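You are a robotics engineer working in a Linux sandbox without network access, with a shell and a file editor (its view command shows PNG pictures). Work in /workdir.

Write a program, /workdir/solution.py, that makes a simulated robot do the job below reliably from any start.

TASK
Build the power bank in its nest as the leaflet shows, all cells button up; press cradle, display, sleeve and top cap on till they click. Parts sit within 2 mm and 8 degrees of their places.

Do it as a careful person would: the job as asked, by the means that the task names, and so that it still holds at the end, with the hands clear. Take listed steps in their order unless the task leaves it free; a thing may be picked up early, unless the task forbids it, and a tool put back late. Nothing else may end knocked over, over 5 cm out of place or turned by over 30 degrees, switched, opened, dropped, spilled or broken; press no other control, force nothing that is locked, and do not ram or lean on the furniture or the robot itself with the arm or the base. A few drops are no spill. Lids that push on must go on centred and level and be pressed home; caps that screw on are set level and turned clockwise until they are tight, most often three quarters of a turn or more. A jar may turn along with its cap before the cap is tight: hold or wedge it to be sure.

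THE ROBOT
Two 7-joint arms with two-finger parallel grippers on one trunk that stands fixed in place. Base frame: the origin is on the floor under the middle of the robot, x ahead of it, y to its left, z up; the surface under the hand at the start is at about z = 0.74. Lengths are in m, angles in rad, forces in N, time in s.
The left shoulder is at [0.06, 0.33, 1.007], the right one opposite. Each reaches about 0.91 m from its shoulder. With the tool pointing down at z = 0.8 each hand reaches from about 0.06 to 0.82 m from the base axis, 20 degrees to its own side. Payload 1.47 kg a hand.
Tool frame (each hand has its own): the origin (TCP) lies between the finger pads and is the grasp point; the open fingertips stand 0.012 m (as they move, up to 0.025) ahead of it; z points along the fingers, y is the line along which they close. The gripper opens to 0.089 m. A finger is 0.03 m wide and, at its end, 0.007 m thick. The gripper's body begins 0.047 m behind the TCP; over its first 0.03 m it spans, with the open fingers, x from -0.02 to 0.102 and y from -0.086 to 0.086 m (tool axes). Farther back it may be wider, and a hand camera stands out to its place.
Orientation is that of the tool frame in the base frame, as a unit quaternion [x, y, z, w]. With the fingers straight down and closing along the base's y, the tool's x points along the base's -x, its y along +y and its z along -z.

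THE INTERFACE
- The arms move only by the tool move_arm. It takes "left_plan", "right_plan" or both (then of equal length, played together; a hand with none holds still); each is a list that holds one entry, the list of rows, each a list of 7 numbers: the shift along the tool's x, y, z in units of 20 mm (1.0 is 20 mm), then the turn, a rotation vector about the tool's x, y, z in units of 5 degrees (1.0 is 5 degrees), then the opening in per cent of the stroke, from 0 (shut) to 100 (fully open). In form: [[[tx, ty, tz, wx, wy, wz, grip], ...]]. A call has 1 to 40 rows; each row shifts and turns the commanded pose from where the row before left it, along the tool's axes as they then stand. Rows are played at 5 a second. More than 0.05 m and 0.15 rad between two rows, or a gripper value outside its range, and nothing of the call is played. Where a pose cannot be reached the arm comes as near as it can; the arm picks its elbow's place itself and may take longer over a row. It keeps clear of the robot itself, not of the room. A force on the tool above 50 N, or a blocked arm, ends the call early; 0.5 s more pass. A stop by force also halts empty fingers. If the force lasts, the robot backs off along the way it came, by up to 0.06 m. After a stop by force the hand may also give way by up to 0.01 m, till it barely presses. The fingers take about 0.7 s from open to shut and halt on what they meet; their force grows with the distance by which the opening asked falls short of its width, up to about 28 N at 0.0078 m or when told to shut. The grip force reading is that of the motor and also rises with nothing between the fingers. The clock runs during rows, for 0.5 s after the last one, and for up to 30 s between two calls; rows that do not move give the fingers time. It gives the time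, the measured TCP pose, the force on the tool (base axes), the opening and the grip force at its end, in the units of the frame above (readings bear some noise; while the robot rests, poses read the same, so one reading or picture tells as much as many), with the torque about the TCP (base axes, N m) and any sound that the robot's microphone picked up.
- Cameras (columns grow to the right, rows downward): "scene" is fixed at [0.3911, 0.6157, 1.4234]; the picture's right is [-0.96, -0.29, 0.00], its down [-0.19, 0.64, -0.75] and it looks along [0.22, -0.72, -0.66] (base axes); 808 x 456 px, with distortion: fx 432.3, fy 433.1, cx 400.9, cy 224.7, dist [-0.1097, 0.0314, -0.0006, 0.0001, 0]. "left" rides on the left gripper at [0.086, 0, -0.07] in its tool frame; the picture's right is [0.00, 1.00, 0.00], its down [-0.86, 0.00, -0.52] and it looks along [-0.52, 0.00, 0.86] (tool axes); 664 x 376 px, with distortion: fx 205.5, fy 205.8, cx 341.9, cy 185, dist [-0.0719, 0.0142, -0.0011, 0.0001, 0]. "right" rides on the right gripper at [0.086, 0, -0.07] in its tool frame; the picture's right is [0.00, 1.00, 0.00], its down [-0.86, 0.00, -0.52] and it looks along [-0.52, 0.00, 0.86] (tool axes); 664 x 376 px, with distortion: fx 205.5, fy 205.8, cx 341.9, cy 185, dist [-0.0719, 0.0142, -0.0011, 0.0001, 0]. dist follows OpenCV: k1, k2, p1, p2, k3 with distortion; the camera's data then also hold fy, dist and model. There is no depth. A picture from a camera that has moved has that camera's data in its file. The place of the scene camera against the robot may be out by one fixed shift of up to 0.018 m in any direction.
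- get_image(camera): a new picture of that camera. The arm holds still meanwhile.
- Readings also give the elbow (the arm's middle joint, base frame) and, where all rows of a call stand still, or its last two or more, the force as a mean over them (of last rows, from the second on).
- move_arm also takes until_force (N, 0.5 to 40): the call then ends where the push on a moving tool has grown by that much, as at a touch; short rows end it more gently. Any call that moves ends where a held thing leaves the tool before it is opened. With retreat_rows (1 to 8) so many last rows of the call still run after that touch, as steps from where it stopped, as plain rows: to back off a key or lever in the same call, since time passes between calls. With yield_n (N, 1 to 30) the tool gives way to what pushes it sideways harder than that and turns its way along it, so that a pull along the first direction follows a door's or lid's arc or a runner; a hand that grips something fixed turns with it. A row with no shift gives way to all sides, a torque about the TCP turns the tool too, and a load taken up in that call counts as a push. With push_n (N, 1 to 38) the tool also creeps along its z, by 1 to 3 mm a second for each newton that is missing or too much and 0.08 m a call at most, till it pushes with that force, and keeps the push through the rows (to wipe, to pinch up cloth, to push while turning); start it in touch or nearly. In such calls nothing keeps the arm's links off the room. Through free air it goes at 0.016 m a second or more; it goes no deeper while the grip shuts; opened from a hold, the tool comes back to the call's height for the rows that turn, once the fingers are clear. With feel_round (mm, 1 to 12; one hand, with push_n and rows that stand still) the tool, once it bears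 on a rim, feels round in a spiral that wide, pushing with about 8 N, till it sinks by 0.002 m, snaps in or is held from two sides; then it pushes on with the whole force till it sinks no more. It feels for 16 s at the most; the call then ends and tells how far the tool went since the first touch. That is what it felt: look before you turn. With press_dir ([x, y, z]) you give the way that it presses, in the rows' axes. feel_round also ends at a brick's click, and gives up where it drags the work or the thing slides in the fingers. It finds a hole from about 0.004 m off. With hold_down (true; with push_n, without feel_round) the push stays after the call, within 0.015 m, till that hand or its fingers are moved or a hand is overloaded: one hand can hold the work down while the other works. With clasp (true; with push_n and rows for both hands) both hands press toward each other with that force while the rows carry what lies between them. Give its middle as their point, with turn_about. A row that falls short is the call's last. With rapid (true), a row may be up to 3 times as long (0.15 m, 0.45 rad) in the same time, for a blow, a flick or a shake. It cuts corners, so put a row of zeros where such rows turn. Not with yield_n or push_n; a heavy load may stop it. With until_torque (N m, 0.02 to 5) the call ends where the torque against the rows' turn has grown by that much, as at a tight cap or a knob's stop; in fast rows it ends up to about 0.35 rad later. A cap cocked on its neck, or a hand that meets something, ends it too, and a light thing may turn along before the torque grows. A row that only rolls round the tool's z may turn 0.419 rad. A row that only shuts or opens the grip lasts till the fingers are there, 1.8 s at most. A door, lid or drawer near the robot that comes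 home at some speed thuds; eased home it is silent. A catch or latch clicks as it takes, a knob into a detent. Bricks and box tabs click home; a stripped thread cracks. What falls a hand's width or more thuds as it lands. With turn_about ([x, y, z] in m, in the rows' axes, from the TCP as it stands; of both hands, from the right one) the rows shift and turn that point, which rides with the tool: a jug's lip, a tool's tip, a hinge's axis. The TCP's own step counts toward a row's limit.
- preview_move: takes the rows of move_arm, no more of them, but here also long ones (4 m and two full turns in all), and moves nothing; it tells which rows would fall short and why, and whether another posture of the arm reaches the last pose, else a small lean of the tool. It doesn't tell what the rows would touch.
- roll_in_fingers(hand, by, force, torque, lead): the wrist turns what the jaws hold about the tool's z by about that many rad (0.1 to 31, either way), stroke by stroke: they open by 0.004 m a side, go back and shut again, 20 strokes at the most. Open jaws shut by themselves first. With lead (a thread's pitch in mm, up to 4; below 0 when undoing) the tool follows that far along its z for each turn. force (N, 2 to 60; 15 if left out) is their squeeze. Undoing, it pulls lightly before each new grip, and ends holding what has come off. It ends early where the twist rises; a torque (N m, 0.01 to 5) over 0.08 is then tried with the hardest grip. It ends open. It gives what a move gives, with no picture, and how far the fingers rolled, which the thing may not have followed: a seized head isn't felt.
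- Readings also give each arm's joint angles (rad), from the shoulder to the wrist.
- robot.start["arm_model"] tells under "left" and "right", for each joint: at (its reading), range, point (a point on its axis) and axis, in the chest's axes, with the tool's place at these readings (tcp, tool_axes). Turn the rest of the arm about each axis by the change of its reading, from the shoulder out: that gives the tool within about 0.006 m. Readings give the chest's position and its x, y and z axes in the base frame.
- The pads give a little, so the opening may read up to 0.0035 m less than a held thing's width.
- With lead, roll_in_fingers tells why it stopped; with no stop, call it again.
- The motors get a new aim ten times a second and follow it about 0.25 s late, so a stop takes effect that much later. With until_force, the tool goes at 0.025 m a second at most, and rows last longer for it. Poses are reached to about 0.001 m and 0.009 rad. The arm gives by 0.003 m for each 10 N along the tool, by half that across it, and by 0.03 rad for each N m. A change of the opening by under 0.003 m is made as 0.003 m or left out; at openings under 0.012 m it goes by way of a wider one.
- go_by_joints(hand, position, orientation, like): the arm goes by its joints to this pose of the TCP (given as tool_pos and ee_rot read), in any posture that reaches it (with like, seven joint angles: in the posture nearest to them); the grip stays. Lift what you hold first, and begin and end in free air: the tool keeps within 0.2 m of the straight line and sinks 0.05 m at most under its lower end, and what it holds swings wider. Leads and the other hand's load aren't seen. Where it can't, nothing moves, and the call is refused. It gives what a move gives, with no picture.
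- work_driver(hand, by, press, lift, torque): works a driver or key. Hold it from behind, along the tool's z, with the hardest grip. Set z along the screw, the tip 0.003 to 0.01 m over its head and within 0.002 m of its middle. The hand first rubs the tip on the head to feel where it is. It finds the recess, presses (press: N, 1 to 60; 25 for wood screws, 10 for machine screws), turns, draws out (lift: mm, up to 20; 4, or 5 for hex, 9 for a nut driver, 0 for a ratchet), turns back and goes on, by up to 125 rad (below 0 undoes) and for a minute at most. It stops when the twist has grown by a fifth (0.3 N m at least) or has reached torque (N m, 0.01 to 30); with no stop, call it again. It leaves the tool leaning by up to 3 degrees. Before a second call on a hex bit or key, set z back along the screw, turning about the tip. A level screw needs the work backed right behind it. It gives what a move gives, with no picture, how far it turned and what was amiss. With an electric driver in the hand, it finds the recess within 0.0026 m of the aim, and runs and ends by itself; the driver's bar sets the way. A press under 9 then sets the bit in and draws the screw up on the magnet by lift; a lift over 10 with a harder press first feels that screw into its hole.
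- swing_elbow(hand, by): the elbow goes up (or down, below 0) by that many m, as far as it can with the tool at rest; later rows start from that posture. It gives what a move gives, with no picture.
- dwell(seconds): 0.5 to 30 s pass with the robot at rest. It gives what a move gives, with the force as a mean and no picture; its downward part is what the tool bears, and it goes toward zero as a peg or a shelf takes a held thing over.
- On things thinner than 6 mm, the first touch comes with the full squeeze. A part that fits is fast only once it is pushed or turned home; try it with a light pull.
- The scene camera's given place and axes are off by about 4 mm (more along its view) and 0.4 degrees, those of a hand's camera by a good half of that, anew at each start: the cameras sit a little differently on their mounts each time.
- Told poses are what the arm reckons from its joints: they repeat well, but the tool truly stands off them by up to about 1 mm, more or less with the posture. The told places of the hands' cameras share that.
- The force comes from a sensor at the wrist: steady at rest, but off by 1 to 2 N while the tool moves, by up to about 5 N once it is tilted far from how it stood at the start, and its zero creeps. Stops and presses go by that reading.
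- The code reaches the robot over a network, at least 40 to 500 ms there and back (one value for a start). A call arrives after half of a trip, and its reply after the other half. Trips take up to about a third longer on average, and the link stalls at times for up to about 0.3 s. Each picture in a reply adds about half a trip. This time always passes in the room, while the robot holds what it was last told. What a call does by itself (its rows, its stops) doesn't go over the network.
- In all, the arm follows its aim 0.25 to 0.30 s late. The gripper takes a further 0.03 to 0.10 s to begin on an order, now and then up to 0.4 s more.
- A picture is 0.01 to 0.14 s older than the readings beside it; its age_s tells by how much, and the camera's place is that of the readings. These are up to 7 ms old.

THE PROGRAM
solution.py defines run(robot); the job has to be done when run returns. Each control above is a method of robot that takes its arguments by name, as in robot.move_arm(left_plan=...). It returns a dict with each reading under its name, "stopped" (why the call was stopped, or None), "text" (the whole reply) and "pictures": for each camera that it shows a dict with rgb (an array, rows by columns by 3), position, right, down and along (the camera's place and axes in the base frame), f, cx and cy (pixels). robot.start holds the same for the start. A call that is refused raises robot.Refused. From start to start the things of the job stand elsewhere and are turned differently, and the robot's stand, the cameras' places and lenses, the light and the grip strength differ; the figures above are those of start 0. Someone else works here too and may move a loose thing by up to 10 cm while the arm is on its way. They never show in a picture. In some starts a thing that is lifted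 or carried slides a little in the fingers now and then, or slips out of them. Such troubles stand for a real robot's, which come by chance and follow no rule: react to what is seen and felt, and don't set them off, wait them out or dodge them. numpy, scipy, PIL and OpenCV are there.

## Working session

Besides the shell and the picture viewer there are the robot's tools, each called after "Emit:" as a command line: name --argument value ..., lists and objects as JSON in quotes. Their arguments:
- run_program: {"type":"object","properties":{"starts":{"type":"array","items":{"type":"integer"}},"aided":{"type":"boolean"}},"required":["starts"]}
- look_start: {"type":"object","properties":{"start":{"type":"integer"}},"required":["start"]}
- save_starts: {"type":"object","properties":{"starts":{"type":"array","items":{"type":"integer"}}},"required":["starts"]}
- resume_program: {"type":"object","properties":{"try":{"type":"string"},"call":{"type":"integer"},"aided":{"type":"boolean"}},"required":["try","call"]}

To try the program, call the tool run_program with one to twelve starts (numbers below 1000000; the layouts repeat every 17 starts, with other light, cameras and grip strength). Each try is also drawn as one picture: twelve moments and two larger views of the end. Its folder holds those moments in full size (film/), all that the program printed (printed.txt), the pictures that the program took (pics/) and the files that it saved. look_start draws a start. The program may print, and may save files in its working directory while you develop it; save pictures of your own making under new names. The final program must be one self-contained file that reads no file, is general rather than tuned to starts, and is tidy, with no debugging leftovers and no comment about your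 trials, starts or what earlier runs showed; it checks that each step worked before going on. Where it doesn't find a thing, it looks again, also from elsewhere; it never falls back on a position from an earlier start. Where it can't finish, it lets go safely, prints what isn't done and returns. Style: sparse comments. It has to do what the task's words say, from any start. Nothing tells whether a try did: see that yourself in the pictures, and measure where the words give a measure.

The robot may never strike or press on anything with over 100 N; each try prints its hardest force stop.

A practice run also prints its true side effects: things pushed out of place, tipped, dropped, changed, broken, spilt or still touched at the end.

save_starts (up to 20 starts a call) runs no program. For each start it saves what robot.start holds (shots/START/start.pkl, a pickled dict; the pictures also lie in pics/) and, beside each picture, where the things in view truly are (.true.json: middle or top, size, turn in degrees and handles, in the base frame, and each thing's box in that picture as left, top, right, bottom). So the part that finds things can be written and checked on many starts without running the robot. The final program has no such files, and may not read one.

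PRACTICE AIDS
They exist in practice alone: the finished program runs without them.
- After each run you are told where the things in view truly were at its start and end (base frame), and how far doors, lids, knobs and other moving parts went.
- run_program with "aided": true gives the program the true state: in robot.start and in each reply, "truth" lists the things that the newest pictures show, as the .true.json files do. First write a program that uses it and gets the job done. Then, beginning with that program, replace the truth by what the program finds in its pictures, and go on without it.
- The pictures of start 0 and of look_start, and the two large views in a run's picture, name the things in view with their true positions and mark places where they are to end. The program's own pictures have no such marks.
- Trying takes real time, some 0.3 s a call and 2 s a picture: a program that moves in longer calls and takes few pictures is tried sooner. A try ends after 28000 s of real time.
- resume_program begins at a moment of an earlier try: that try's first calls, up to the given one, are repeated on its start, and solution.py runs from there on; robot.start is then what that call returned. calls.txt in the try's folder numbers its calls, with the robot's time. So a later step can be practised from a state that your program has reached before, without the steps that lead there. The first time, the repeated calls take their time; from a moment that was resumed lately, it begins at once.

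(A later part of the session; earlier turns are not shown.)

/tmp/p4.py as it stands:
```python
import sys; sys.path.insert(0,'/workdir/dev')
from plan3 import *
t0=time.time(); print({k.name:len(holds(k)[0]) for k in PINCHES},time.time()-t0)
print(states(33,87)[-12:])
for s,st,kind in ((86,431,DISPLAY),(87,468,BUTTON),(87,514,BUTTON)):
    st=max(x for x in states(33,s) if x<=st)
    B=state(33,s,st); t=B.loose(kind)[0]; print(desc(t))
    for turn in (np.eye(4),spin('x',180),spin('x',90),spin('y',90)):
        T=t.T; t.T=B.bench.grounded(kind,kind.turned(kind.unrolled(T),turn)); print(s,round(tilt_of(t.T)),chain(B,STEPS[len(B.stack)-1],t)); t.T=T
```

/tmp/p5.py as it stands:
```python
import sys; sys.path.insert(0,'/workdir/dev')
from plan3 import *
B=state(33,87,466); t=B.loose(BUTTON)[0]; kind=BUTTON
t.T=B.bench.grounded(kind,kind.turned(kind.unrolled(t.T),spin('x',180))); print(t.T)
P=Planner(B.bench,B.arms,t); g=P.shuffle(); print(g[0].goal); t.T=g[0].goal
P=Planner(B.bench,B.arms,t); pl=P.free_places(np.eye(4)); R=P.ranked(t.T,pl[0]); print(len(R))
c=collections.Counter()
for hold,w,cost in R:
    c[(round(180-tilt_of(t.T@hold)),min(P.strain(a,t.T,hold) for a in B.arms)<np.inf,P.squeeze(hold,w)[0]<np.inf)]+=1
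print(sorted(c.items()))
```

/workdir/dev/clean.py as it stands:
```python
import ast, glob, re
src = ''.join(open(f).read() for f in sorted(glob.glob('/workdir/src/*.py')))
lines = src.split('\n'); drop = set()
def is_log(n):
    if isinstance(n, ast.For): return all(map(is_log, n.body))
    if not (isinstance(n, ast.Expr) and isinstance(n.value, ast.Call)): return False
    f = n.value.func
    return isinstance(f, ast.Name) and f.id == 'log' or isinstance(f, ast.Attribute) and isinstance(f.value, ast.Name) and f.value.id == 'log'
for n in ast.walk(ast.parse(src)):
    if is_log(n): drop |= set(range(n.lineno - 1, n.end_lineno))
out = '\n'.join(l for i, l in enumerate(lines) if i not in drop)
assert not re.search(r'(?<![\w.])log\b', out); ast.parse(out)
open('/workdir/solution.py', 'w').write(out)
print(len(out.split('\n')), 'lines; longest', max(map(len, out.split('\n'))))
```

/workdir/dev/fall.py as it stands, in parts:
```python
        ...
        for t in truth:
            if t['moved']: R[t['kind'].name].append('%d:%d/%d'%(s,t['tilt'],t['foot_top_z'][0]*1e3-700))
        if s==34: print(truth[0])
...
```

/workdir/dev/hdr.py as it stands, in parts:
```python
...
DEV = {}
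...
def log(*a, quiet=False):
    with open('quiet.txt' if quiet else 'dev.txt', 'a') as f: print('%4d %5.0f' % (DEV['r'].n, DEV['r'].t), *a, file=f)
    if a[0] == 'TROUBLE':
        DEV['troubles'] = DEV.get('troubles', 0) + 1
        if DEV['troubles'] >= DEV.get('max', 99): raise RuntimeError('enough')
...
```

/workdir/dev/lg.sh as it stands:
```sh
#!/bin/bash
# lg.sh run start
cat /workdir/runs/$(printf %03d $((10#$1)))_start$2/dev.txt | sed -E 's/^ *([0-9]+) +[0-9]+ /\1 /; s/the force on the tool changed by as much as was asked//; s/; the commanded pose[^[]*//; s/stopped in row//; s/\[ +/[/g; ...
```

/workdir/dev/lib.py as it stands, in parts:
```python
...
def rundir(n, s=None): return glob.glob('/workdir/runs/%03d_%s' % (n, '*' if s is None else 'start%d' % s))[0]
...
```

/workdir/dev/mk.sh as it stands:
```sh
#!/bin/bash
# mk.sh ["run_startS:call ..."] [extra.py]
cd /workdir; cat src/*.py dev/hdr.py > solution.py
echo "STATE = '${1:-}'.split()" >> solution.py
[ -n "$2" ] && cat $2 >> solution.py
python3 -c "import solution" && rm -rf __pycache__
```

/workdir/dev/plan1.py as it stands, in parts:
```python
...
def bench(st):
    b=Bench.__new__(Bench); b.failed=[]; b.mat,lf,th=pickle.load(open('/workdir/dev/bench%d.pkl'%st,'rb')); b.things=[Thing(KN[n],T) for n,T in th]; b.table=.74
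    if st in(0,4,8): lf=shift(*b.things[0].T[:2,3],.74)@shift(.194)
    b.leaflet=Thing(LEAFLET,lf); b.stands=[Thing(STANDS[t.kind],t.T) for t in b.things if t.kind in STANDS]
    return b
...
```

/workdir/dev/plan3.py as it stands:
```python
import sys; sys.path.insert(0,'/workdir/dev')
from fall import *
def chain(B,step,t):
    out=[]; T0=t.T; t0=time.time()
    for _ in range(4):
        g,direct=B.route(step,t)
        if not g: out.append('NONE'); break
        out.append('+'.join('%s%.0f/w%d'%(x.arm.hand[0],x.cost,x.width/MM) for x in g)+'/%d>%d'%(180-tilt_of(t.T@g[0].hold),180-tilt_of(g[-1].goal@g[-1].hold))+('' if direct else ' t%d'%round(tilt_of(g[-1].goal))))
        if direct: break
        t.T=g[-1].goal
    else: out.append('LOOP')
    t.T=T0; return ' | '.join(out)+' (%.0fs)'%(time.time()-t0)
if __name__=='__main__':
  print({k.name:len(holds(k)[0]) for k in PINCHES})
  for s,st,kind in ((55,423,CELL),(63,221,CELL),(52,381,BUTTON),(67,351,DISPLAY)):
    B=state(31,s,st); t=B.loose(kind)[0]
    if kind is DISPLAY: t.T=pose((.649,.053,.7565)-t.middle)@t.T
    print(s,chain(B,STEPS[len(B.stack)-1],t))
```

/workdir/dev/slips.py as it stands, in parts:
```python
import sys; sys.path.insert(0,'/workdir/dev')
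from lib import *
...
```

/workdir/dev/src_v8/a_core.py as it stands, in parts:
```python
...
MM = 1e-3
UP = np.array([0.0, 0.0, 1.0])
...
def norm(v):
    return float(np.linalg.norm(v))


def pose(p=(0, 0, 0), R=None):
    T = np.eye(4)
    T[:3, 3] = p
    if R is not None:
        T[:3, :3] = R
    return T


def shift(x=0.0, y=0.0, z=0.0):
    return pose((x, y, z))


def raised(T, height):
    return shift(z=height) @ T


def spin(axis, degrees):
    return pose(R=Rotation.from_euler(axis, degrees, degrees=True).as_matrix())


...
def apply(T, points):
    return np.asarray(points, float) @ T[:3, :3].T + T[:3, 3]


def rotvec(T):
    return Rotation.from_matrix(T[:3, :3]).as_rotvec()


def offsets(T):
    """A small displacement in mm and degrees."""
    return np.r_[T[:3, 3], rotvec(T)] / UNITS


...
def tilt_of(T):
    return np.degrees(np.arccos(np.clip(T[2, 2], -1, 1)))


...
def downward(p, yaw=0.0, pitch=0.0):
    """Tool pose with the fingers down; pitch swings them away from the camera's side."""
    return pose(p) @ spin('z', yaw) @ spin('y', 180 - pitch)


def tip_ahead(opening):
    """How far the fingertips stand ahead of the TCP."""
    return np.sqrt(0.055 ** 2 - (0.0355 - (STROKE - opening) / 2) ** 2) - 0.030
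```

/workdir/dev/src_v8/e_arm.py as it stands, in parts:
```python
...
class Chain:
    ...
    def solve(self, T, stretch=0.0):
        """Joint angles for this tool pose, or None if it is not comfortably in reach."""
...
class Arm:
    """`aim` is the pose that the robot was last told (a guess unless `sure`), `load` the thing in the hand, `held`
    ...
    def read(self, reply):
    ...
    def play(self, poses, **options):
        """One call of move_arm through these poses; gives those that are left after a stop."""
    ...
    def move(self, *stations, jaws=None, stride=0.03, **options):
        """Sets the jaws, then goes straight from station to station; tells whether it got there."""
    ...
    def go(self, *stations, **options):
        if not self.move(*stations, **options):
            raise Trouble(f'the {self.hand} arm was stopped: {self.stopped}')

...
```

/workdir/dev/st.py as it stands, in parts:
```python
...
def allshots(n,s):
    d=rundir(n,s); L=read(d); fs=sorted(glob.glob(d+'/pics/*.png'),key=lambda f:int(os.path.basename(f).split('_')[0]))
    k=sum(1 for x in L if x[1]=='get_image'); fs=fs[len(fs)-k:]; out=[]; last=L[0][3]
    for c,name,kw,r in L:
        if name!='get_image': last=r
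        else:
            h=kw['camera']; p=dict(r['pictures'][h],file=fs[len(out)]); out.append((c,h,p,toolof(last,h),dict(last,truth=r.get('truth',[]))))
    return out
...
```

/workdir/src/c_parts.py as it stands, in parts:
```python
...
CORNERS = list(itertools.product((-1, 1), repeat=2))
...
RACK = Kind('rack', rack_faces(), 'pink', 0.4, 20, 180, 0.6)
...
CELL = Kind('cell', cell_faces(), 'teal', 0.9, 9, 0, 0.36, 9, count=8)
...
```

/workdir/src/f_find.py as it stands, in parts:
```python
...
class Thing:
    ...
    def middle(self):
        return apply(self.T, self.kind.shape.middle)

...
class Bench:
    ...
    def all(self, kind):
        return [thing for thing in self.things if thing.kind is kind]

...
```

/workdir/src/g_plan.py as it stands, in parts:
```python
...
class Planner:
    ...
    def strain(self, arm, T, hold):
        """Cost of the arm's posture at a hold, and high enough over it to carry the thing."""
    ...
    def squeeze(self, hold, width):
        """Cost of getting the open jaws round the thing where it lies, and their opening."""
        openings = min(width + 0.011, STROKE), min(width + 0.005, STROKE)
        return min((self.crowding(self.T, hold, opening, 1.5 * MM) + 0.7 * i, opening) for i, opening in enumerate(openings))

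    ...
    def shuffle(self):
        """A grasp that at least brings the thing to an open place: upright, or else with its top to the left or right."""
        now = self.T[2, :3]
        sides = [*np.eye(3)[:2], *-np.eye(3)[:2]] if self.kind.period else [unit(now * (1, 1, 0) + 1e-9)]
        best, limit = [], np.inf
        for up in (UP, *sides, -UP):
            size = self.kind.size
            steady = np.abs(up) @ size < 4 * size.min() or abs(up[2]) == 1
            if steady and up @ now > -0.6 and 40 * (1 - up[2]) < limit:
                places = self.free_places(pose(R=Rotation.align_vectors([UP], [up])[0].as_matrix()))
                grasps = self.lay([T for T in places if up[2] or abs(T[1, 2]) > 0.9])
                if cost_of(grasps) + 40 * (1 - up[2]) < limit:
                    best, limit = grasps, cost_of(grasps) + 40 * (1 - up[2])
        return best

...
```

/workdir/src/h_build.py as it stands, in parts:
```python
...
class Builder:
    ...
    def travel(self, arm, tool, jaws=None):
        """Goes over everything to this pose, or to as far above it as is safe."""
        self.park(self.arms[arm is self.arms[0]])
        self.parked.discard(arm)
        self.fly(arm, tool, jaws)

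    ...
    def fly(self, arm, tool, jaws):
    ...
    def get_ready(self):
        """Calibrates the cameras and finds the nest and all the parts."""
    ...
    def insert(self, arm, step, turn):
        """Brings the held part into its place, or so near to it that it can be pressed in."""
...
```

```bash
cd /workdir && cat >> /tmp/p5.py <<'E'
for hold,w,cost in R:
    if P.squeeze(hold,w)[0]<np.inf and round(180-tilt_of(t.T@hold))==45:
        tool=t.T@hold; print(tool[:3,3],tool[:3,2],tool[:3,0],[P.strain(a,t.T,hold) for a in B.arms],B.arms[0].chain.solve(tool),B.arms[0].chain.solve(raised(tool,.13)))
E
python3 /tmp/p5.py | head -14
```

```text
[[ 0.    -0.791  0.612  0.731]
 [-0.    -0.612 -0.791  0.248]
 [ 1.    -0.    -0.     0.75 ]
 [ 0.     0.     0.     1.   ]]
[[ 0.     0.5   -0.866  0.618]
 [-0.     0.866  0.5    0.165]
 [ 1.     0.     0.     0.75 ]
 [ 0.     0.     0.     1.   ]]
1074
[((30, False, False), 30), ((30, False, np.True_), 8), ((33, False, False), 38), ((33, np.True_, False), 38), ((41, np.True_, False), 76), ((45, False, False), 144), ((45, False, np.True_), 10), ((47, False, False), 154), ((47, np.True_, False), 154), ((52, False, False), 154), ((52, np.True_, False), 154), ((60, False, False), 37), ((60, False, np.True_), 1), ((61, False, False), 76)]
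[0.604 0.173 0.774] [ 0.612 -0.354 -0.707] [ 0.612 -0.354  0.707] [inf, inf] None None
[0.606 0.172 0.774] [ 0.612 -0.354 -0.707] [ 0.612 -0.354  0.707] [inf, inf] None None
[0.607 0.172 0.774] [ 0.612 -0.354 -0.707] [ 0.612 -0.354  0.707] [inf, inf] None None
[0.608 0.171 0.774] [ 0.612 -0.354 -0.707] [ 0.612 -0.354  0.707] [inf, inf] None None
```

```bash
cd /workdir && sed -i 's/if up\[2\] or abs(T\[1, 2\]) > 0.9\]/if abs(T[0, 2]) < 0.3]/' src/g_plan.py && python3 /tmp/p4.py | tail -10; python3 dev/clean.py; wc solution.py;  cat src/*.py > /tmp/all.py; python3 dev/flake.py /tmp/all.py | grep -v "{'log'}"
```

```text
button [734.  244.1 749.8] yaw -142 tilt 90
87 90 l18/w8/44>45 t0 | l2/w8/0>0 (11s)
87 90 l3/w8/0>0 t90 | l19/w8/44>45 t0 | l2/w8/0>0 (33s)
87 90 l18/w8/44>45 t0 | l2/w8/0>0 (11s)
87 0 l2/w8/0>0 (3s)
button [695.8 251.4 749.8] yaw -30 tilt 90
87 90 l2/w8/0>0 t90 | l2/w8/0>0 t90 | l2/w8/0>0 t90 | l2/w8/0>0 t90 | LOOP (102s)
87 90 l18/w8/45>45 t0 | l2/w8/0>0 (11s)
87 90 l18/w8/45>45 t0 | l2/w8/0>0 (10s)
87 0 l1/w8/0>0 (2s)
2113 lines; longest 128
  2112  14090 111641 solution.py
unused []
unused methods []
unused attrs set()
```

```bash
cd /workdir && sed -i 's/if abs(T\[0, 2\]) < 0.3\]/if abs(T[2, 2]) + T[1, 2] * np.sign(T[1, 3]) > 0.9]/; s/with its top to the left or right\./with its top outward./' src/g_plan.py && sed -i 's/((86,431,DISPLAY),(87,468,BUTTON),(87,514,BUTTON))/((87,514,BUTTON),)/; s/(np.eye(4),spin(.x.,180),spin(.x.,90),spin(.y.,90))/(np.eye(4),)/' /tmp/p4.py && python3 /tmp/p4.py | tail -1; python3 dev/clean.py; cp solution.py dev/clean_v8.py
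```

```text
87 90 l2/w8/0>0 t90 | l19/w8/44>45 t0 | l2/w8/0>0 (34s)
2113 lines; longest 128
```

Emit:
run_program --starts '[91,92]'

```text
start 91: the program ran to its end; ended at 1241 s after 709 calls; force stops 0; side effects: none; picture: runs/038_start91/film.png
truly, at the start (base frame, m): contact plate middle [0.495, 0.195, 0.755], turned -90.0 degrees; lithium cell middle [0.698, 0.216, 0.778], turned -67.0 degrees; lithium cell middle [0.715, 0.063, 0.778], turned -131.0 degrees; lithium cell middle [0.59, -0.033, 0.778], turned 87.0 degrees; lithium cell middle [0.614, -0.232, 0.778], turned -30.0 degrees; lithium cell middle [0.677, 0.022, 0.778], turned 168.0 degrees; lithium cell middle [0.723, -0.009, 0.778], turned -115.0 degrees; lithium cell middle [0.578, -0.08, 0.778], turned 116.0 degrees; lithium cell middle [0.658, -0.255, 0.778], turned 108.0 degrees; cell spacer middle [0.651, 0.136, 0.756], turned 93.0 degrees; contact bar middle [0.485, 0.32, 0.758], turned -90.0 degrees; contact bar middle [0.53, 0.32, 0.758], turned -90.0 degrees; charging board middle [0.6, 0.32, 0.76], turned -90.0 degrees; cell cradle middle [0.57, 0.195, 0.76], turned -90.0 degrees; charge display middle [0.651, 0.319, 0.751], turned -166.0 degrees; metal sleeve middle [0.445, 0.039, 0.769], turned 170.0 degrees
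truly, at the end (base frame, m): lithium cell middle [0.559, 0.035, 0.791], turned 61.0 degrees; lithium cell middle [0.58, 0.035, 0.791], turned 139.0 degrees; cell spacer middle [0.57, 0.065, 0.825], turned 90.0 degrees; charging board middle [0.57, 0.066, 0.838], turned -90.0 degrees; cell cradle middle [0.57, 0.065, 0.77], turned -90.0 degrees; metal sleeve middle [0.57, 0.065, 0.797], turned 90.0 degrees; top cap middle [0.57, 0.065, 0.841], turned -91.0 degrees
the contact plate does not go in; looking again
the contact plate does not go in; looking again
the cell slipped out of the fingers; looking again
the contact bar slipped out of the fingers; looking again
the power bank is built

start 92: the program ran to its end; ended at 778 s after 466 calls; force stops 0; side effects: none; picture: runs/038_start92/film.png
truly, at the start (base frame, m): contact plate middle [0.495, 0.195, 0.755], turned -90.0 degrees; lithium cell middle [0.682, 0.147, 0.778], turned -170.0 degrees; lithium cell middle [0.608, -0.038, 0.778], turned 54.0 degrees; lithium cell middle [0.589, -0.134, 0.778], turned 159.0 degrees; lithium cell middle [0.584, -0.18, 0.778], turned 116.0 degrees; lithium cell middle [0.7, 0.183, 0.778], turned 116.0 degrees; lithium cell middle [0.737, -0.041, 0.778], turned -132.0 degrees; lithium cell middle [0.619, -0.009, 0.778], turned 18.0 degrees; lithium cell middle [0.719, -0.256, 0.778], turned 4.0 degrees; cell spacer middle [0.613, 0.215, 0.756], turned -32.0 degrees; contact bar middle [0.485, 0.32, 0.758], turned -90.0 degrees; contact bar middle [0.53, 0.32, 0.758], turned -90.0 degrees; charging board middle [0.6, 0.32, 0.76], turned -90.0 degrees; power button cap middle [0.617, 0.107, 0.751], turned -55.0 degrees; cell cradle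 middle [0.696, 0.073, 0.76], turned 7.0 degrees; charge display middle [0.641, 0.4, 0.751], turned -166.0 degrees
truly, at the end (base frame, m): charging board middle [0.57, 0.065, 0.837], turned -90.0 degrees; power button cap middle [0.57, 0.036, 0.838], turned -139.0 degrees; charge display middle [0.57, 0.059, 0.838], turned 90.0 degrees; metal sleeve middle [0.57, 0.065, 0.797], turned 90.0 degrees; top cap middle [0.57, 0.065, 0.841], turned -90.0 degrees
the power bank is built
```

```bash
cd /workdir && ls -d runs/*_start10 runs/*_start27 runs/*_start44 runs/*_start61 2>/dev/null; for d in runs/*_start10; do echo $d; ls $d | grep state | tr '\n' ' '; done; cat dev/exp4.py dev/exp5.py | head -70
```

```text
runs/007_start10
runs/015_start10
runs/017_start10
runs/021_start10
runs/022_start10
runs/007_start10
runs/015_start10
state112.pkl state138.pkl state164.pkl state190.pkl state42.pkl state76.pkl runs/017_start10
state116.pkl state135.pkl state153.pkl state202.pkl state220.pkl state252.pkl state286.pkl state320.pkl state339.pkl state377.pkl state413.pkl state42.pkl state420.pkl state436.pkl state441.pkl state457.pkl state492.pkl state510.pkl state542.pkl state578.pkl state58.pkl state80.pkl state97.pkl runs/021_start10
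runs/022_start10
def build(self):
    arm = min(self.arms, key=lambda a: abs(a.opening - 0.018)); other = self.arms[arm is self.arms[0]]
    arm.aim, arm.jaws = arm.T.copy(), 0.009
    rack, = self.bench.all(RACK); T0 = arm.T.copy()
    def tell(what, pic=False):
        x = ''
        if pic:
            tr = DEV['r'].get_image(camera=arm.hand)['truth']
            x = min(((t['centre'], t['tilt'], t['yaw']) for t in tr if 'lithium' in t['name']), key=lambda t: norm(np.array(t[0]) - arm.T[:3, 3]))
        log(what, rack.T[:3, :3].T @ (arm.T - T0)[:3, 3] / MM, np.degrees(rack.T[:3, :3].T @ rotvec(arm.T @ inv(T0))).round(1), rack.T[:3, :3].T @ arm.force, round(arm.opening / MM, 1), arm.stopped[:30], x)
    log('rack', yaw_of(rack.T), 'tool', yaw_of(T0), apply(inv(rack.T), T0[:3, 3]) / MM)
    arm.move(jaws=0.03)
    T0 = downward(T0[:3, 3] - 0.025 * UP, yaw_of(T0) + wrap(yaw_of(rack.T) + 90 - yaw_of(T0), 180))
    arm.move(raised(T0, 0.025), T0); arm.move(jaws=0)
    tell('start', True)
    for f in (5, 8):
        arm.move(raised(arm.aim, 0.02), stride=0.002, until_force=f); tell('pull', True)
    P = pose((*T0[:2, 3], rack.T[2, 3] + 0.0115), rack.T[:3, :3]); H = inv(P) @ T0
    for i in range(16):
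        a = 10 * (-1) ** (i + 1)
        at = (arm.T @ inv(H))[:3, 3]
        Q = P @ shift(apply(inv(P), at)[0])
        arm.move(Q @ shift(-0.0008) @ spin('y', -a if i else 0) @ H, Q @ shift(-0.002) @ spin('y', a) @ H, stride=0.005)
        tell('rock %d' % a, i % 4 == 1)
        log('    torque', rack.T[:3, :3].T @ arm.torque, apply(inv(P), (arm.T @ inv(H))[:3, 3]) / MM)
        if apply(inv(P), at)[0] < -0.021: break
    arm.move(Q @ shift(-0.002) @ H)
    arm.move(raised(arm.aim, 0.03), stride=0.002, until_force=8); tell('pull', True)
    arm.move(raised(Q @ shift(-0.002) @ H, -0.002)); arm.move(jaws=0.03)
_read = Arm.read
def read(self, r): _read(self, r); self.torque = np.array(r[self.hand + '_ft_torque'])
Arm.read = read
Builder.build = build
Builder.park = lambda *a: None
def build(self):
    L, R = self.arms; r = L.robot
    def face(a, y, roll): return shift(0.48, y, 1.02) @ spin('x', 90 * a.side) @ spin('z', roll)
    def to(a, T):
        j = a.chain.solve(T); log('to', a.hand, None if j is None else np.degrees(j).round()); a.by_joints(T, j); log('  at', offsets(inv(T) @ a.T), a.force)
    def probe(name, a, way):
        rows = [[0, 0, 0.002 / 0.02, 0, 0, 0, 100 * a.jaws / STROKE]] * int(way / 2)
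        t = r.preview_move(**{a.hand + '_plan': [rows]})['text']; log(name, t[:330].replace('\n', ' | '))
    to(R, face(R, -0.12, 180)); to(L, face(L, 0.12, 180))
    R.go(face(R, -0.03, 180), jaws=0.047); L.go(face(L, 0.06, 180), jaws=0.047)
    log('tips gap', 90 - 2 * tip_ahead(0.047) / MM); probe('facing same roll', L, 80); L.look(); R.look()
    L.move(jaws=0.058); probe('facing same roll 58', L, 80)
    L.go(shift(0.036) @ face(L, 0.06, 180)); probe('offset 36', L, 80)
    L.go(shift(0.045) @ face(L, 0.06, 180)); probe('offset 45', L, 80)
    R.move(jaws=0.078); L.go(face(L, 0.06, 180), face(L, 0.06, 90), jaws=0.049); probe('crossed 78/49', L, 80); L.look()
    L.move(jaws=0.013); probe('crossed 78/13', L, 80)
    R.move(jaws=0.024); L.move(jaws=0.02); log('tips gap', 90 - 2 * tip_ahead(0.022) / MM); probe('crossed 24/20', L, 80)
    R.move(jaws=0.078); L.move(face(L, 0.01, 90), jaws=0.049, stride=0.003, until_force=4); log('real', L.T[:3, 3], L.force, R.force, L.stopped); L.look(); R.look()
    r.get_image(camera='scene')
    L.go(face(L, 0.12, 90)); R.go(face(R, -0.12, 180))
    self.parked = set(self.arms)
Builder.build = build
```

```bash
cd /workdir && W=170 dev/lg.sh 21 10 | head -30; echo; W=170 dev/lg.sh 22 10 | grep -v torque | head -24; python3 - <<'E'
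import sys; sys.path.insert(0,'/workdir/dev')
from slips import *
L=read(rundir(17,10)); T=[]
for c,n,kw,r in L[:45]:
    for t in r.get('truth',[]):
        if not any(u['name']==t['name'] and norm(np.subtract(u['centre'],t['centre']))<.008 for u in T): T.append(t)
for t in T: print(t['name'],t['centre'],t['yaw'],t['tilt'],t['foot_top_z'])
fs=sorted(glob.glob(rundir(22,10)+'/pics/*.png')); print(len(fs),fs[-8:])
E
```

```text
153 rack 90.05094184936048 tool 45.28380018043458 [-62.4 0.1 77.21]
154 start [0. 0. 0.] [-0. 0. 0.] [-0. -0.3 0.2] 18.0 ([0.673, -0.21, 0.781], 0, 22.0)
156 pull [0. 0. 0.] [-0. 0. 0.] [-0. -0.1 0.2] 18.0 3 (right hand): ([0.673, -0.21, 0.781], 0, 22.0)
157 rock 12 [6.9 -0.01 0.] [0.5 12. -0.5] [-6.5 -1.89 -4.] 18.8 
158 rock -12 [-4.6 0.4 1.6] [-0.4 -12.5 0.5] [7.9 -3.21 -5.7] 19.1 
160 rock 0 [-1.8 0.6 3.2] [0.4 0. -0.1] [-0.7 1.9 -4.] 18.0 ([0.673, -0.21, 0.781], 1, 22.0)
161 rock 12 [5.9 0.39 3.7] [0.5 12.5 -0.4] [-8.5 3.41 -3.9] 18.8 
162 rock -12 [-6. 0.91 5.] [-0.3 -12.3 0.5] [8.2 -0.91 -6.1] 18.8 
163 rock 0 [-2.4 1. 6.7] [0.4 0.2 -0.3] [-1.2 3.2 -3.2] 18.0 
166 rock 0 [-2.6 0.9 10.3] [0.4 -0.2 -0.3] [-3. 4.4 -3.2] 18.0 
170 rock 0 [-0.6 -0.4 15.1] [-0.1 -0. -0.1] [-0.6 0. 0.1] 8.4 ([0.674, -0.208, 0.781], 4, 22.0)
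173 rock 0 [-0.3 -0.5 20.1] [-0. 0.1 -0.3] [-0.2 0. -0.] 8.4 
176 rock 0 [-0.6 -0.7 25.5] [0.1 0.1 -0.1] [-0.2 -0.1 0.2] 8.4 
176 END cpu 1

153 rack 90.05094184936048 tool 45.28380018043458 [-62.4 0.1 77.21]
157 start [0.4 -0.2 0.1] [-0.2 -0.1 0.1] [1.5 -0. 0.2] 18.0 ([0.673, -0.21, 0.781], 0, 22.0)
159 pull [0.3 0.1 0.1] [-0.1 -0.1 -0.1] [0.7 0.8 0.4] 18.0 3 (right hand): ([0.673, -0.21, 0.781], 0, 22.0)
161 pull [0. 1. -0.] [-0.1 0. -0.1] [-0.3 2.8 0.2] 18.0 4 (right hand): ([0.672, -0.21, 0.781], 0, 22.0)
162 rock -10 [-5. 0.7 -1.] [-0.1 -8.6 0.3] [5.6 -0.3 0.] 19.7 
164 rock 10 [1.4 0.6 -0.9] [0. 8.5 -0.4] [-6.69 5.91 1.1] 23.2 ([0.672, -0.21, 0.781], 1, 22.0)
165 rock -10 [-5. 0.8 -0.] [-0. -8.5 0.8] [10.2 -1.31 -0.4] 20.9 
166 rock 10 [-0.2 0.5 -0.4] [0.1 8.5 -0.5] [-7.1 4.21 0.1] 23.5 
167 rock -10 [-6.2 0.81 0.4] [-0.1 -8.6 0.9] [10. -1.21 -0.3] 20.3 
169 rock 10 [-1.4 0.5 0.2] [0.1 8.8 -0.5] [-7.19 6.31 1.4] 23.5 ([0.672, -0.212, 0.781], 0, 22.0)
170 rock -10 [-8.3 0.91 0.5] [-0. -8.5 0.9] [9.3 0.89 0.3] 20.9 
171 rock 10 [-3.6 0.9 0.2] [0. 8.4 -0.3] [-7.29 5.81 1.4] 23.5 
172 rock -10 [-9.3 1.01 0.4] [-0.1 -8.8 0.8] [12.1 0.09 -0.1] 20.3 
174 rock 10 [-4.7 0.4 -0.1] [0.2 8.6 -0.5] [-7.49 6.11 1.1] 24.1 ([0.671, -0.216, 0.78], 0, 22.0)
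175 rock -10 [-15. 0.91 0.2] [-0. -8.7 0.6] [7.6 0.79 -0.2] 20.9 
176 rock 10 [-10.1 0.61 -0.3] [0.1 8.5 -0.4] [-7.5 5.21 1.] 23.2 
177 rock -10 [-19. 0.72 0.1] [-0. -8.5 0.5] [7.7 0.39 0.1] 20.9 
179 rock 10 [-14. 0.31 -0.1] [0. 8.5 -0.4] [-6.3 5.11 0.9] 23.2 ([0.671, -0.225, 0.78], 1, 22.0)
180 rock -10 [-23. 0.82 0.2] [0.1 -8.4 0.6] [7.7 0.99 -0.2] 21.2 
181 rock 10 [-18.3 0.62 -0.3] [0. 8.7 -0.3] [-6.3 4.41 0.5] 23.2 
184 pull [-19.5 1.12 1.4] [0. 0.2 -0.2] [0.2 2. -0.4] 18.0 4 (right hand): ([0.67, -0.23, 0.78], 1, 21.0)
186 END cpu 1
contact plate [0.495, 0.145, 0.755] -90.0 0 [0.754, 0.757]
lithium cell [0.673, -0.21, 0.781] 20.0 0 [0.748, 0.813]
lithium cell [0.605, -0.117, 0.778] 24.0 0 [0.746, 0.811]
lithium cell [0.731, -0.098, 0.778] 130.0 0 [0.746, 0.811]
lithium cell [0.731, -0.28, 0.778] -61.0 0 [0.746, 0.811]
lithium cell [0.643, 0.057, 0.778] -56.0 0 [0.746, 0.811]
lithium cell [0.573, -0.195, 0.778] 29.0 0 [0.746, 0.811]
lithium cell [0.732, -0.183, 0.778] -69.0 0 [0.746, 0.811]
lithium cell [0.559, -0.28, 0.778] 131.0 0 [0.746, 0.811]
cell spacer [0.703, 0.177, 0.756] 147.0 0 [0.746, 0.766]
contact bar [0.485, 0.27, 0.758] -90.0 0 [0.754, 0.762]
contact bar [0.53, 0.27, 0.758] -90.0 0 [0.754, 0.762]
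charging board [0.6, 0.27, 0.76] -90.0 0 [0.754, 0.765]
power button cap [0.642, -0.019, 0.751] -10.0 0 [0.746, 0.756]
cell cradle [0.572, 0.166, 0.76] 47.0 0 [0.746, 0.774]
charge display [0.597, 0.354, 0.751] -142.0 0 [0.746, 0.756]
8 ['/workdir/runs/022_start10/pics/193_right.png', '/workdir/runs/022_start10/pics/195_right.png', '/workdir/runs/022_start10/pics/197_right.png', '/workdir/runs/022_start10/pics/201_right.png', '/workdir/runs/022_start10/pics/206_right.png', '/workdir/runs/022_start10/pics/212_right.png', '/workdir/runs/022_start10/pics/217_right.png', '/workdir/runs/022_start10/pics/223_right.png']
```

Emit:
look_start --start 10

```text
t: 0.0
left_tool_pos: [0.4442, 0.1287, 0.9979]
left_ee_rot: [0.0, 1.0, 0.0, 0.0]
left_contact_force: [0.0, 0.0, 0.0]
left_ft_torque: [0.0, 0.0, 0.0]
left_opening: 0.0887
left_grip_force: 0.0
left_joint angles: [0.773, -0.143, -0.276, 2.101, -0.042, 1.178, -2.625]
left_elbow: [0.076, 0.334, 1.3041]
right_tool_pos: [0.5877, -0.2899, 0.9926]
right_ee_rot: [0.0, 1.0, -0.001, 0.0]
right_contact_force: [0.0, 0.0, 0.0]
right_ft_torque: [0.0, 0.0, 0.0]
right_opening: 0.0887
right_grip_force: 0.0
right_joint angles: [-1.042, 0.66, 1.47, 1.702, -0.667, 1.407, -2.611]
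right_elbow: [0.1981, -0.4619, 1.235]
chest position: [-0.0, -0.0, 1.0067]
chest axes: [[1.0, 0.0004, 0.0], [-0.0004, 1.0, 0.0], [0.0, 0.0, 1.0]]
pictures: runs/039_start10/pics/000_scene.png, runs/039_start10/pics/000_right.png, runs/039_start10/pics/000_left.png
```

```bash
cd /workdir && python3 - <<'E'
import cv2, numpy as np
a=cv2.imread('runs/039_start10/pics/000_right.png'); print(a.shape)
import glob
fs=sorted(glob.glob('runs/017_start10/pics/*right.png'))[:8]; print(fs)
ims=[cv2.imread(f) for f in fs[1:5]]
cv2.imwrite('/tmp/a.png',np.vstack([np.hstack(ims[:2]),np.hstack(ims[2:])]))
E
cat shots/10/pics/*scene*.true.json 2>/dev/null | head -c 1500; ls shots/10 shots/10/pics
```

```text
(376, 664, 3)
['runs/017_start10/pics/000_right.png', 'runs/017_start10/pics/022_right.png', 'runs/017_start10/pics/026_right.png', 'runs/017_start10/pics/029_right.png', 'runs/017_start10/pics/033_right.png', 'runs/017_start10/pics/037_right.png', 'runs/017_start10/pics/041_right.png', 'runs/017_start10/pics/122_right.png']
{"time_s": 0.0, "things": [{"name": "contact plate", "centre": [0.495, 0.145, 0.755], "size": [0.079, 0.038, 0.003], "yaw": -90.0, "tilt": 0, "foot_top_z": [0.754, 0.757], "box": [316, 218, 361, 250]}, {"name": "lithium cell", "centre": [0.673, -0.21, 0.781], "size": [0.018, 0.018, 0.065], "yaw": 20.0, "tilt": 0, "foot_top_z": [0.748, 0.813], "box": [556, 248, 573, 277]}, {"name": "lithium cell", "centre": [0.605, -0.117, 0.778], "size": [0.018, 0.018, 0.065], "yaw": 24.0, "tilt": 0, "foot_top_z": [0.746, 0.811], "box": [487, 245, 502, 277]}, {"name": "lithium cell", "centre": [0.731, -0.098, 0.778], "size": [0.018, 0.018, 0.065], "yaw": 130.0, "tilt": 0, "foot_top_z": [0.746, 0.811], "box": [517, 200, 533, 233]}, {"name": "lithium cell", "centre": [0.731, -0.28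, 0.778], "size": [0.018, 0.018, 0.065], "yaw": -61.0, "tilt": 0, "foot_top_z": [0.746, 0.811], "box": [606, 250, 627, 282]}, {"name": "lithium cell", "centre": [0.643, 0.057, 0.778], "size": [0.018, 0.018, 0.065], "yaw": -56.0, "tilt": 0, "foot_top_z": [0.746, 0.811], "box": [423, 188, 433, 219]}, {"name": "lithium cell", "centre": [0.573, -0.195, 0.778], "size": [0.018, 0.018, 0.065], "yaw": 29.0, "tilt": 0, "foot_top_z": [0.746, 0.811], "box": [515, 280, 533, 314]}, {"name": "lithium cell", "centre": [0.732, -0.183, 0.778], "size": [0.018, 0.018, 0.065], "yaw": -69.0, "tilt": 0, "foot_top_z": [0.746, 0.811], "box": [558, 222, 576, 253]}, {"name": "lithium cell", "centre": [0.559, -0.28, 0.778], "size": [0.018, 0.018shots/10:
pics
start.pkl

shots/10/pics:
000_left.json
000_left.png
000_left.true.json
000_right.json
000_right.png
000_right.true.json
000_scene.json
000_scene.png
000_scene.true.json
```

View /tmp/a.png

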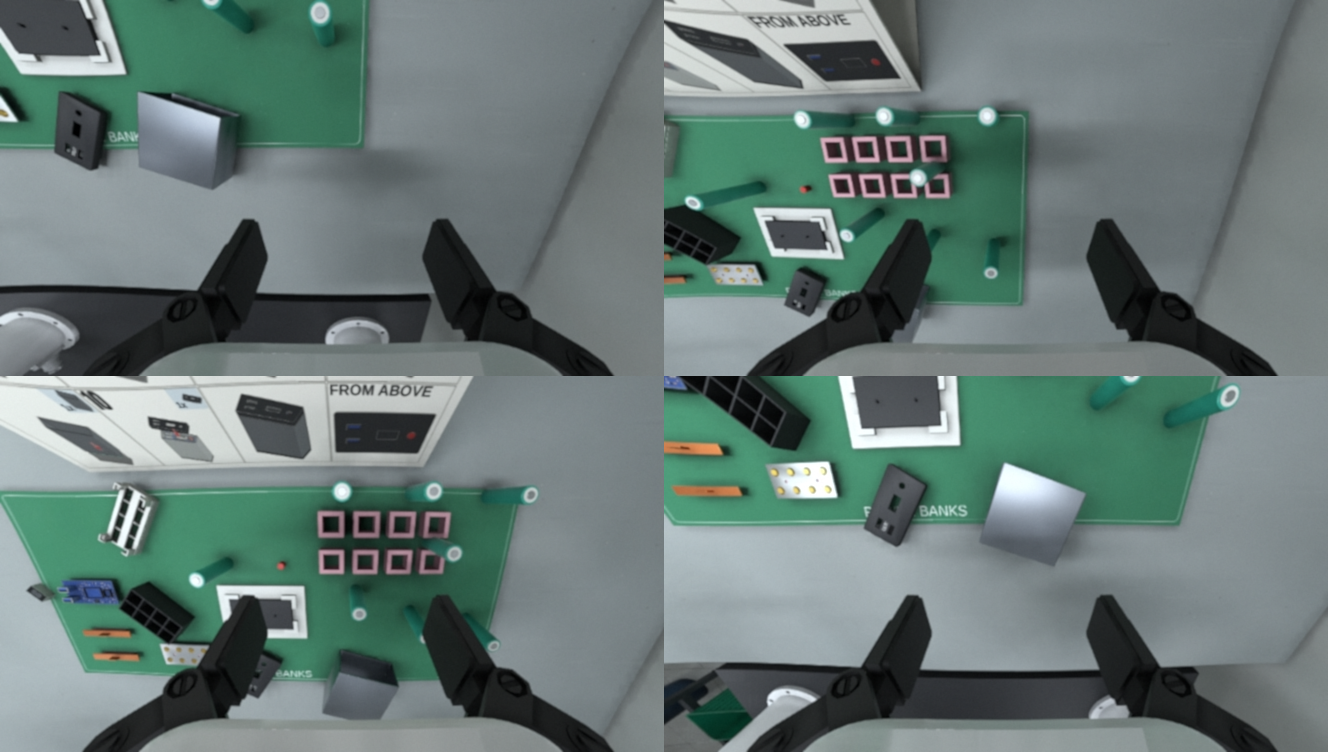

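```bash
cd /workdir && cat > dev/exp8.py <<'E'
def build(self):
    if not self.stack: self.get_ready(); log.save(self)
    L, R = self.arms; rack, = self.bench.all(RACK)
    cell = min(self.bench.all(CELL), key=lambda t: norm(t.middle[:2] - (0.673, -0.21)))
    T0 = downward(cell.top + (tip_ahead(0.018) - 0.03) * UP, 180)
    def tell(what, pic=False):
        x = ''
        if pic:
            tr = DEV['r'].get_image(camera='right')['truth']
            x = min(((t['centre'], t['tilt'], t['yaw']) for t in tr if 'lithium' in t['name']), key=lambda t: norm(np.array(t[0]) - R.T[:3, 3]))
        log(what, (R.T - T0)[:3, 3] / MM, np.degrees(rotvec(R.T @ inv(T0))).round(1), R.force, R.torque, round(R.opening / MM, 1), 'L', L.force, R.stopped[:40], x)
    self.travel(R, T0, 0.03); R.go(T0, stride=0.005); R.move(jaws=0); tell('start', True)
    P = pose(max((apply(rack.T, (i * 0.0622, j * 0.0227, 0.02)) for i, j in CORNERS), key=lambda p: p[1] - p[0])) @ spin('x', -15) @ downward((0, 0.012, tip_ahead(0)), 180)
    self.parked.discard(L); self.fly(L, P, 0.0); L.move(raised(P, -0.02), stride=0.004, until_force=4); log('left', offsets(inv(P) @ L.T), L.force, L.stopped)
    L.play([L.aim] * 10, push_n=38, hold_down=True, press_dir=(-L.aim[2, :3]).tolist()); tell('held', True)
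    for i in range(9):
        R.move(raised(R.aim, 0.002), raised(R.aim, 0.002)); tell('pull', i % 4 == 0)
    R.read(DEV['r'].dwell(seconds=20)); tell('dwelt', True)
    R.move(T0, jaws=0.03); R.move(jaws=0)
    for a in (15, 30, 0, -30, 0):
        R.move(T0 @ spin('z', a)); tell('twist', a in (30, -30))
    T0 = raised(T0, 0.023); R.move(T0, jaws=0.03); R.move(jaws=0)
    for i in range(12):
        R.move(shift(y=-0.002) @ R.aim, shift(y=-0.002) @ R.aim); tell('push', i % 2 == 1)
        if norm(R.force) > 42: break
    tell('end', True); R.move(T0); R.move(raised(T0, 0.04), jaws=0.04); L.move(raised(L.T, 0.05)); tell('after', True)
_read = Arm.read
def read(self, r): _read(self, r); self.torque = np.array(r[self.hand + '_ft_torque'])
Arm.read = read
Builder.build = build
E
dev/mk.sh "" dev/exp8.py
```

```text
(no output)
```

Emit:
run_program --starts '[10]' --aided true

```text
start 10: the program ran to its end; ended at 179 s after 109 calls; force stops 1, the hardest at 52 N; side effects: none; picture: runs/040_start10/film.png
truly, at the start (base frame, m): contact plate middle [0.495, 0.145, 0.755], turned -90.0 degrees; lithium cell middle [0.673, -0.21, 0.781], turned 20.0 degrees; lithium cell middle [0.605, -0.117, 0.778], turned 24.0 degrees; lithium cell middle [0.731, -0.098, 0.778], turned 130.0 degrees; lithium cell middle [0.731, -0.28, 0.778], turned -61.0 degrees; lithium cell middle [0.643, 0.057, 0.778], turned -56.0 degrees; lithium cell middle [0.573, -0.195, 0.778], turned 29.0 degrees; lithium cell middle [0.732, -0.183, 0.778], turned -69.0 degrees; lithium cell middle [0.559, -0.28, 0.778], turned 131.0 degrees; cell spacer middle [0.703, 0.177, 0.756], turned 147.0 degrees; contact bar middle [0.485, 0.27, 0.758], turned -90.0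 degrees; contact bar middle [0.53, 0.27, 0.758], turned -90.0 degrees; charging board middle [0.6, 0.27, 0.76], turned -90.0 degrees; power button cap middle [0.642, -0.019, 0.751], turned -10.0 degrees; cell cradle middle [0.572, 0.166, 0.76], turned 47.0 degrees; charge display middle [0.597, 0.354, 0.751], turned -142.0 degrees
truly, at the end (base frame, m): contact plate middle [0.495, 0.144, 0.755], turned -90.0 degrees; lithium cell middle [0.672, -0.216, 0.784], turned 22.0 degrees; lithium cell middle [0.604, -0.118, 0.778], turned 23.0 degrees; lithium cell middle [0.73, -0.1, 0.778], turned 130.0 degrees; lithium cell middle [0.73, -0.282, 0.778], turned -61.0 degrees; lithium cell middle [0.643, 0.055, 0.778], turned -56.0 degrees; lithium cell middle [0.572, -0.196, 0.778], turned 29.0 degrees; lithium cell middle [0.731, -0.185, 0.778], turned -69.0 degrees; lithium cell middle [0.558, -0.281, 0.778], turned 130.0 degrees; cell spacer middle [0.703, 0.175, 0.756], turned 147.0 degrees; contact bar middle [0.485, 0.269, 0.758], turned -90.0 degrees; contact bar middle [0.53, 0.269, 0.758], turned -90.0 degrees; charging board middle [0.6, 0.269, 0.76], turned -90.0 degrees; power button cap middle [0.641, -0.021, 0.751], turned -11.0 degrees; cell cradle middle [0.572, 0.165, 0.76], turned 46.0 degrees; charge display middle [0.597, 0.353, 0.751], turned -142.0 degrees
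not done: contact plate, cradle, cell, cell, cell, cell, cell, cell, cell, cell, spacer, contact bar, contact bar, charging board, display, button, sleeve, top cap
```

```bash
cd /workdir && W=190 dev/lg.sh 40 10
```

```text
1 elbow [44.29 -8.19 -15.81 120.38 -2.41 67.49 -150.29] 
2 elbow [-37.99 14.78 47.61 99.58 -11.57 70.7 -167.42] 
36 nest right [570.35 14.28 745.93] -90.08
44 nest left [569.71 14.76 745.82] -90.05
44 == STEP 0 contact plate cpu 22
51 start [0.26 0.43 -0.22] [0. -0.1 0.3] [0.2 0.5 0.] [0.03 0.01 0.17] 18.0 L [0. -0.5 -0.4] ([0.673, -0.21, 0.781], 0, 20.0)
54 left [0.17 0.59 -2.05 -0.06 -0.01 0.11] [-0.4 0.4 0.1] 20 (left hand): 
56 held [0.26 0.43 -0.22] [0. -0.1 0.3] [0.2 0.5 0.] [0.03 0.01 0.17] 18.0 L [-6.4 6.3 4.] ([0.673, -0.21, 0.781], 0, 20.0)
58 pull [0.36 0.13 -0.22] [0.1 -0.1 0.8] [-1. 1.9 -1.4] [0.08 0.05 0.12] 18.0 L [-6.4 6.3 4.] ([0.673, -0.21, 0.781], 0, 20.0)
59 pull [0.36 0.03 -0.22] [0.2 -0.1 0.7] [-0.1 2.5 -6.1] [0.13 0. 0.11] 18.0 L [-6.4 6.3 4.] 
60 pull [0.46 0.03 -0.12] [0.1 -0. 0.7] [-1.8 1.8 -10.1] [0.1 -0.01 0.11] 18.0 L [-6.4 6.3 4.] 
61 pull [-0.44 -0.47 0.18] [0.1 0.1 0.7] [-2. 1.8 -13.4] [0.09 -0.03 0.11] 18.0 L [-6.4 6.3 4.] 
63 pull [-0.24 -0.47 2.28] [0. 0.1 0.7] [-2.1 1.2 -14.5] [0.04 -0.03 0.11] 18.0 L [-6.4 6.3 4.] ([0.673, -0.21, 0.783], 0, 20.0)
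64 pull [-0.14 -0.47 3.68] [0. 0.1 0.7] [-0.7 1.5 -15.9] [0.02 -0.06 0.11] 18.0 L [-6.4 6.3 4.] 
65 pull [-0.24 -0.67 4.78] [0. 0.1 0.7] [-0.2 1.5 -16.5] [0.05 -0.07 0.11] 18.0 L [-6.4 6.3 4.] 
66 pull [-0.64 -0.57 6.18] [0. 0.1 0.7] [0.4 1.6 -17.8] [0.05 -0.08 0.09] 18.0 L [-6.4 6.3 4.] 
68 pull [-0.14 -0.57 7.58] [-0.1 0.1 0.7] [0.2 0.8 -18.4] [0.01 -0.11 0.1] 18.0 L [-6.4 6.3 4.] ([0.672, -0.211, 0.788], 0, 21.0)
70 dwelt [-0.54 -0.77 8.78] [-0.2 0.1 0.7] [1.4 -1.9 -17.1] [-0.11 -0.04 0.08] 18.0 L [-6.4 6.3 4.] ([0.672, -0.211, 0.789], 0, 21.0)
73 twist [0.06 -1.27 -1.02] [-0.2 0.2 -14.2] [-4.1 -3.5 1.7] [-0.15 0.15 0.19] 18.3 L [-6.4 6.3 4.] 
75 twist [0.76 -1.97 -1.02] [-0.5 -0.2 -28.9] [-0.9 -3.4 0.5] [-0.14 0.02 0.3] 18.0 L [-6.4 6.3 4.] ([0.672, -0.211, 0.784], 0, 19.0)
76 twist [1.46 -0.87 -0.92] [-0.5 -0.1 0.2] [1.1 -2.5 0.3] [-0.09 0. -0.17] 18.0 L [-6.4 6.3 4.] 
78 twist [2.36 0.93 -0.82] [0.1 -0.1 30.3] [3.4 0. 0.1] [0.02 -0.08 -0.23] 18.0 L [-6.4 6.3 4.] ([0.672, -0.211, 0.784], 0, 24.0)
79 twist [0.16 -1.17 -1.02] [-0.2 -0.2 1.] [-0.9 -2.3 0.9] [-0.16 0.03 0.13] 18.0 L [-6.4 6.3 4.] 
82 push [0.46 -0.77 -0.52] [0.1 -0. 0.5] [-2. 1.5 2.] [0.06 0.17 0.] 18.0 L [-6.4 6.3 4.] 
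84 push [0.36 -1.17 -0.52] [0.3 -0. 0.6] [-1.7 3. 1.7] [0.14 0.13 0.] 18.0 L [-6.4 6.3 4.] ([0.672, -0.211, 0.784], 0, 22.0)
85 push [0.56 -1.67 -0.32] [0.6 -0.1 0.6] [-1.1 4.3 1.5] [0.25 0.12 0.] 18.0 L [-6.4 6.3 4.] 
87 push [0.56 -2.37 -0.62] [0.8 -0.2 0.7] [-0.4 5.8 1.2] [0.28 0.1 0.] 18.0 L [-6.4 6.3 4.] ([0.672, -0.212, 0.784], 1, 22.0)
88 push [0.46 -3.27 -0.32] [0.9 -0.2 0.7] [-1.6 6.8 1.4] [0.36 0.05 0.] 18.0 L [-6.4 6.3 4.] 
90 push [0.66 -4.07 -0.42] [1.1 -0.1 0.8] [-1.2 7.9 1.2] [0.45 0.1 -0.01] 18.0 L [-6.4 6.3 4.] ([0.672, -0.213, 0.784], 3, 22.0)
91 push [0.26 -5.37 -0.32] [1.3 -0.2 0.9] [-0.6 9. 1.] [0.49 0.07 -0.02] 18.3 L [-6.4 6.3 4.] 
93 push [0.56 -6.27 -0.12] [1.3 -0.1 0.9] [-1.6 9.6 1.2] [0.54 0.09 -0.01] 18.3 L [-6.4 6.3 4.] ([0.672, -0.214, 0.784], 5, 22.0)
94 push [0.36 -7.67 0.08] [1.4 -0.2 0.9] [0.1 10.2 0.6] [0.59 0.03 -0.02] 18.3 L [-6.4 6.3 4.] 
96 push [0.66 -9.07 -0.22] [1.4 -0.2 1.] [-1.1 10.7 1.] [0.57 0.05 -0.02] 18.8 L [-6.4 6.3 4.] ([0.672, -0.215, 0.784], 8, 22.0)
97 push [0.46 -10.87 -0.02] [1.4 -0.2 1.] [0.8 11.2 0.5] [0.57 0.03 -0.02] 18.8 L [-6.4 6.3 4.] 
99 push [0.46 -12.97 -0.12] [1.4 -0.2 1.] [-0.7 10.9 0.7] [0.56 0.04 -0.01] 19.1 L [-6.4 6.3 4.] ([0.672, -0.217, 0.783], 12, 22.0)
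100 end [0.46 -12.97 -0.12] [1.4 -0.2 1.] [-0.7 10.9 0.7] [0.56 0.04 -0.01] 19.1 L [-6.4 6.3 4.] ([0.672, -0.218, 0.783], 12, 22.0)
104 after [0.66 0.23 39.58] [-0.1 -0.1 0.3] [-0.1 -0.3 0.2] [0.03 0.01 0.] 39.7 L [-0.7 -0.1 -0.1] ([0.672, -0.216, 0.784], 9, 22.0)
109 END cpu 22
```

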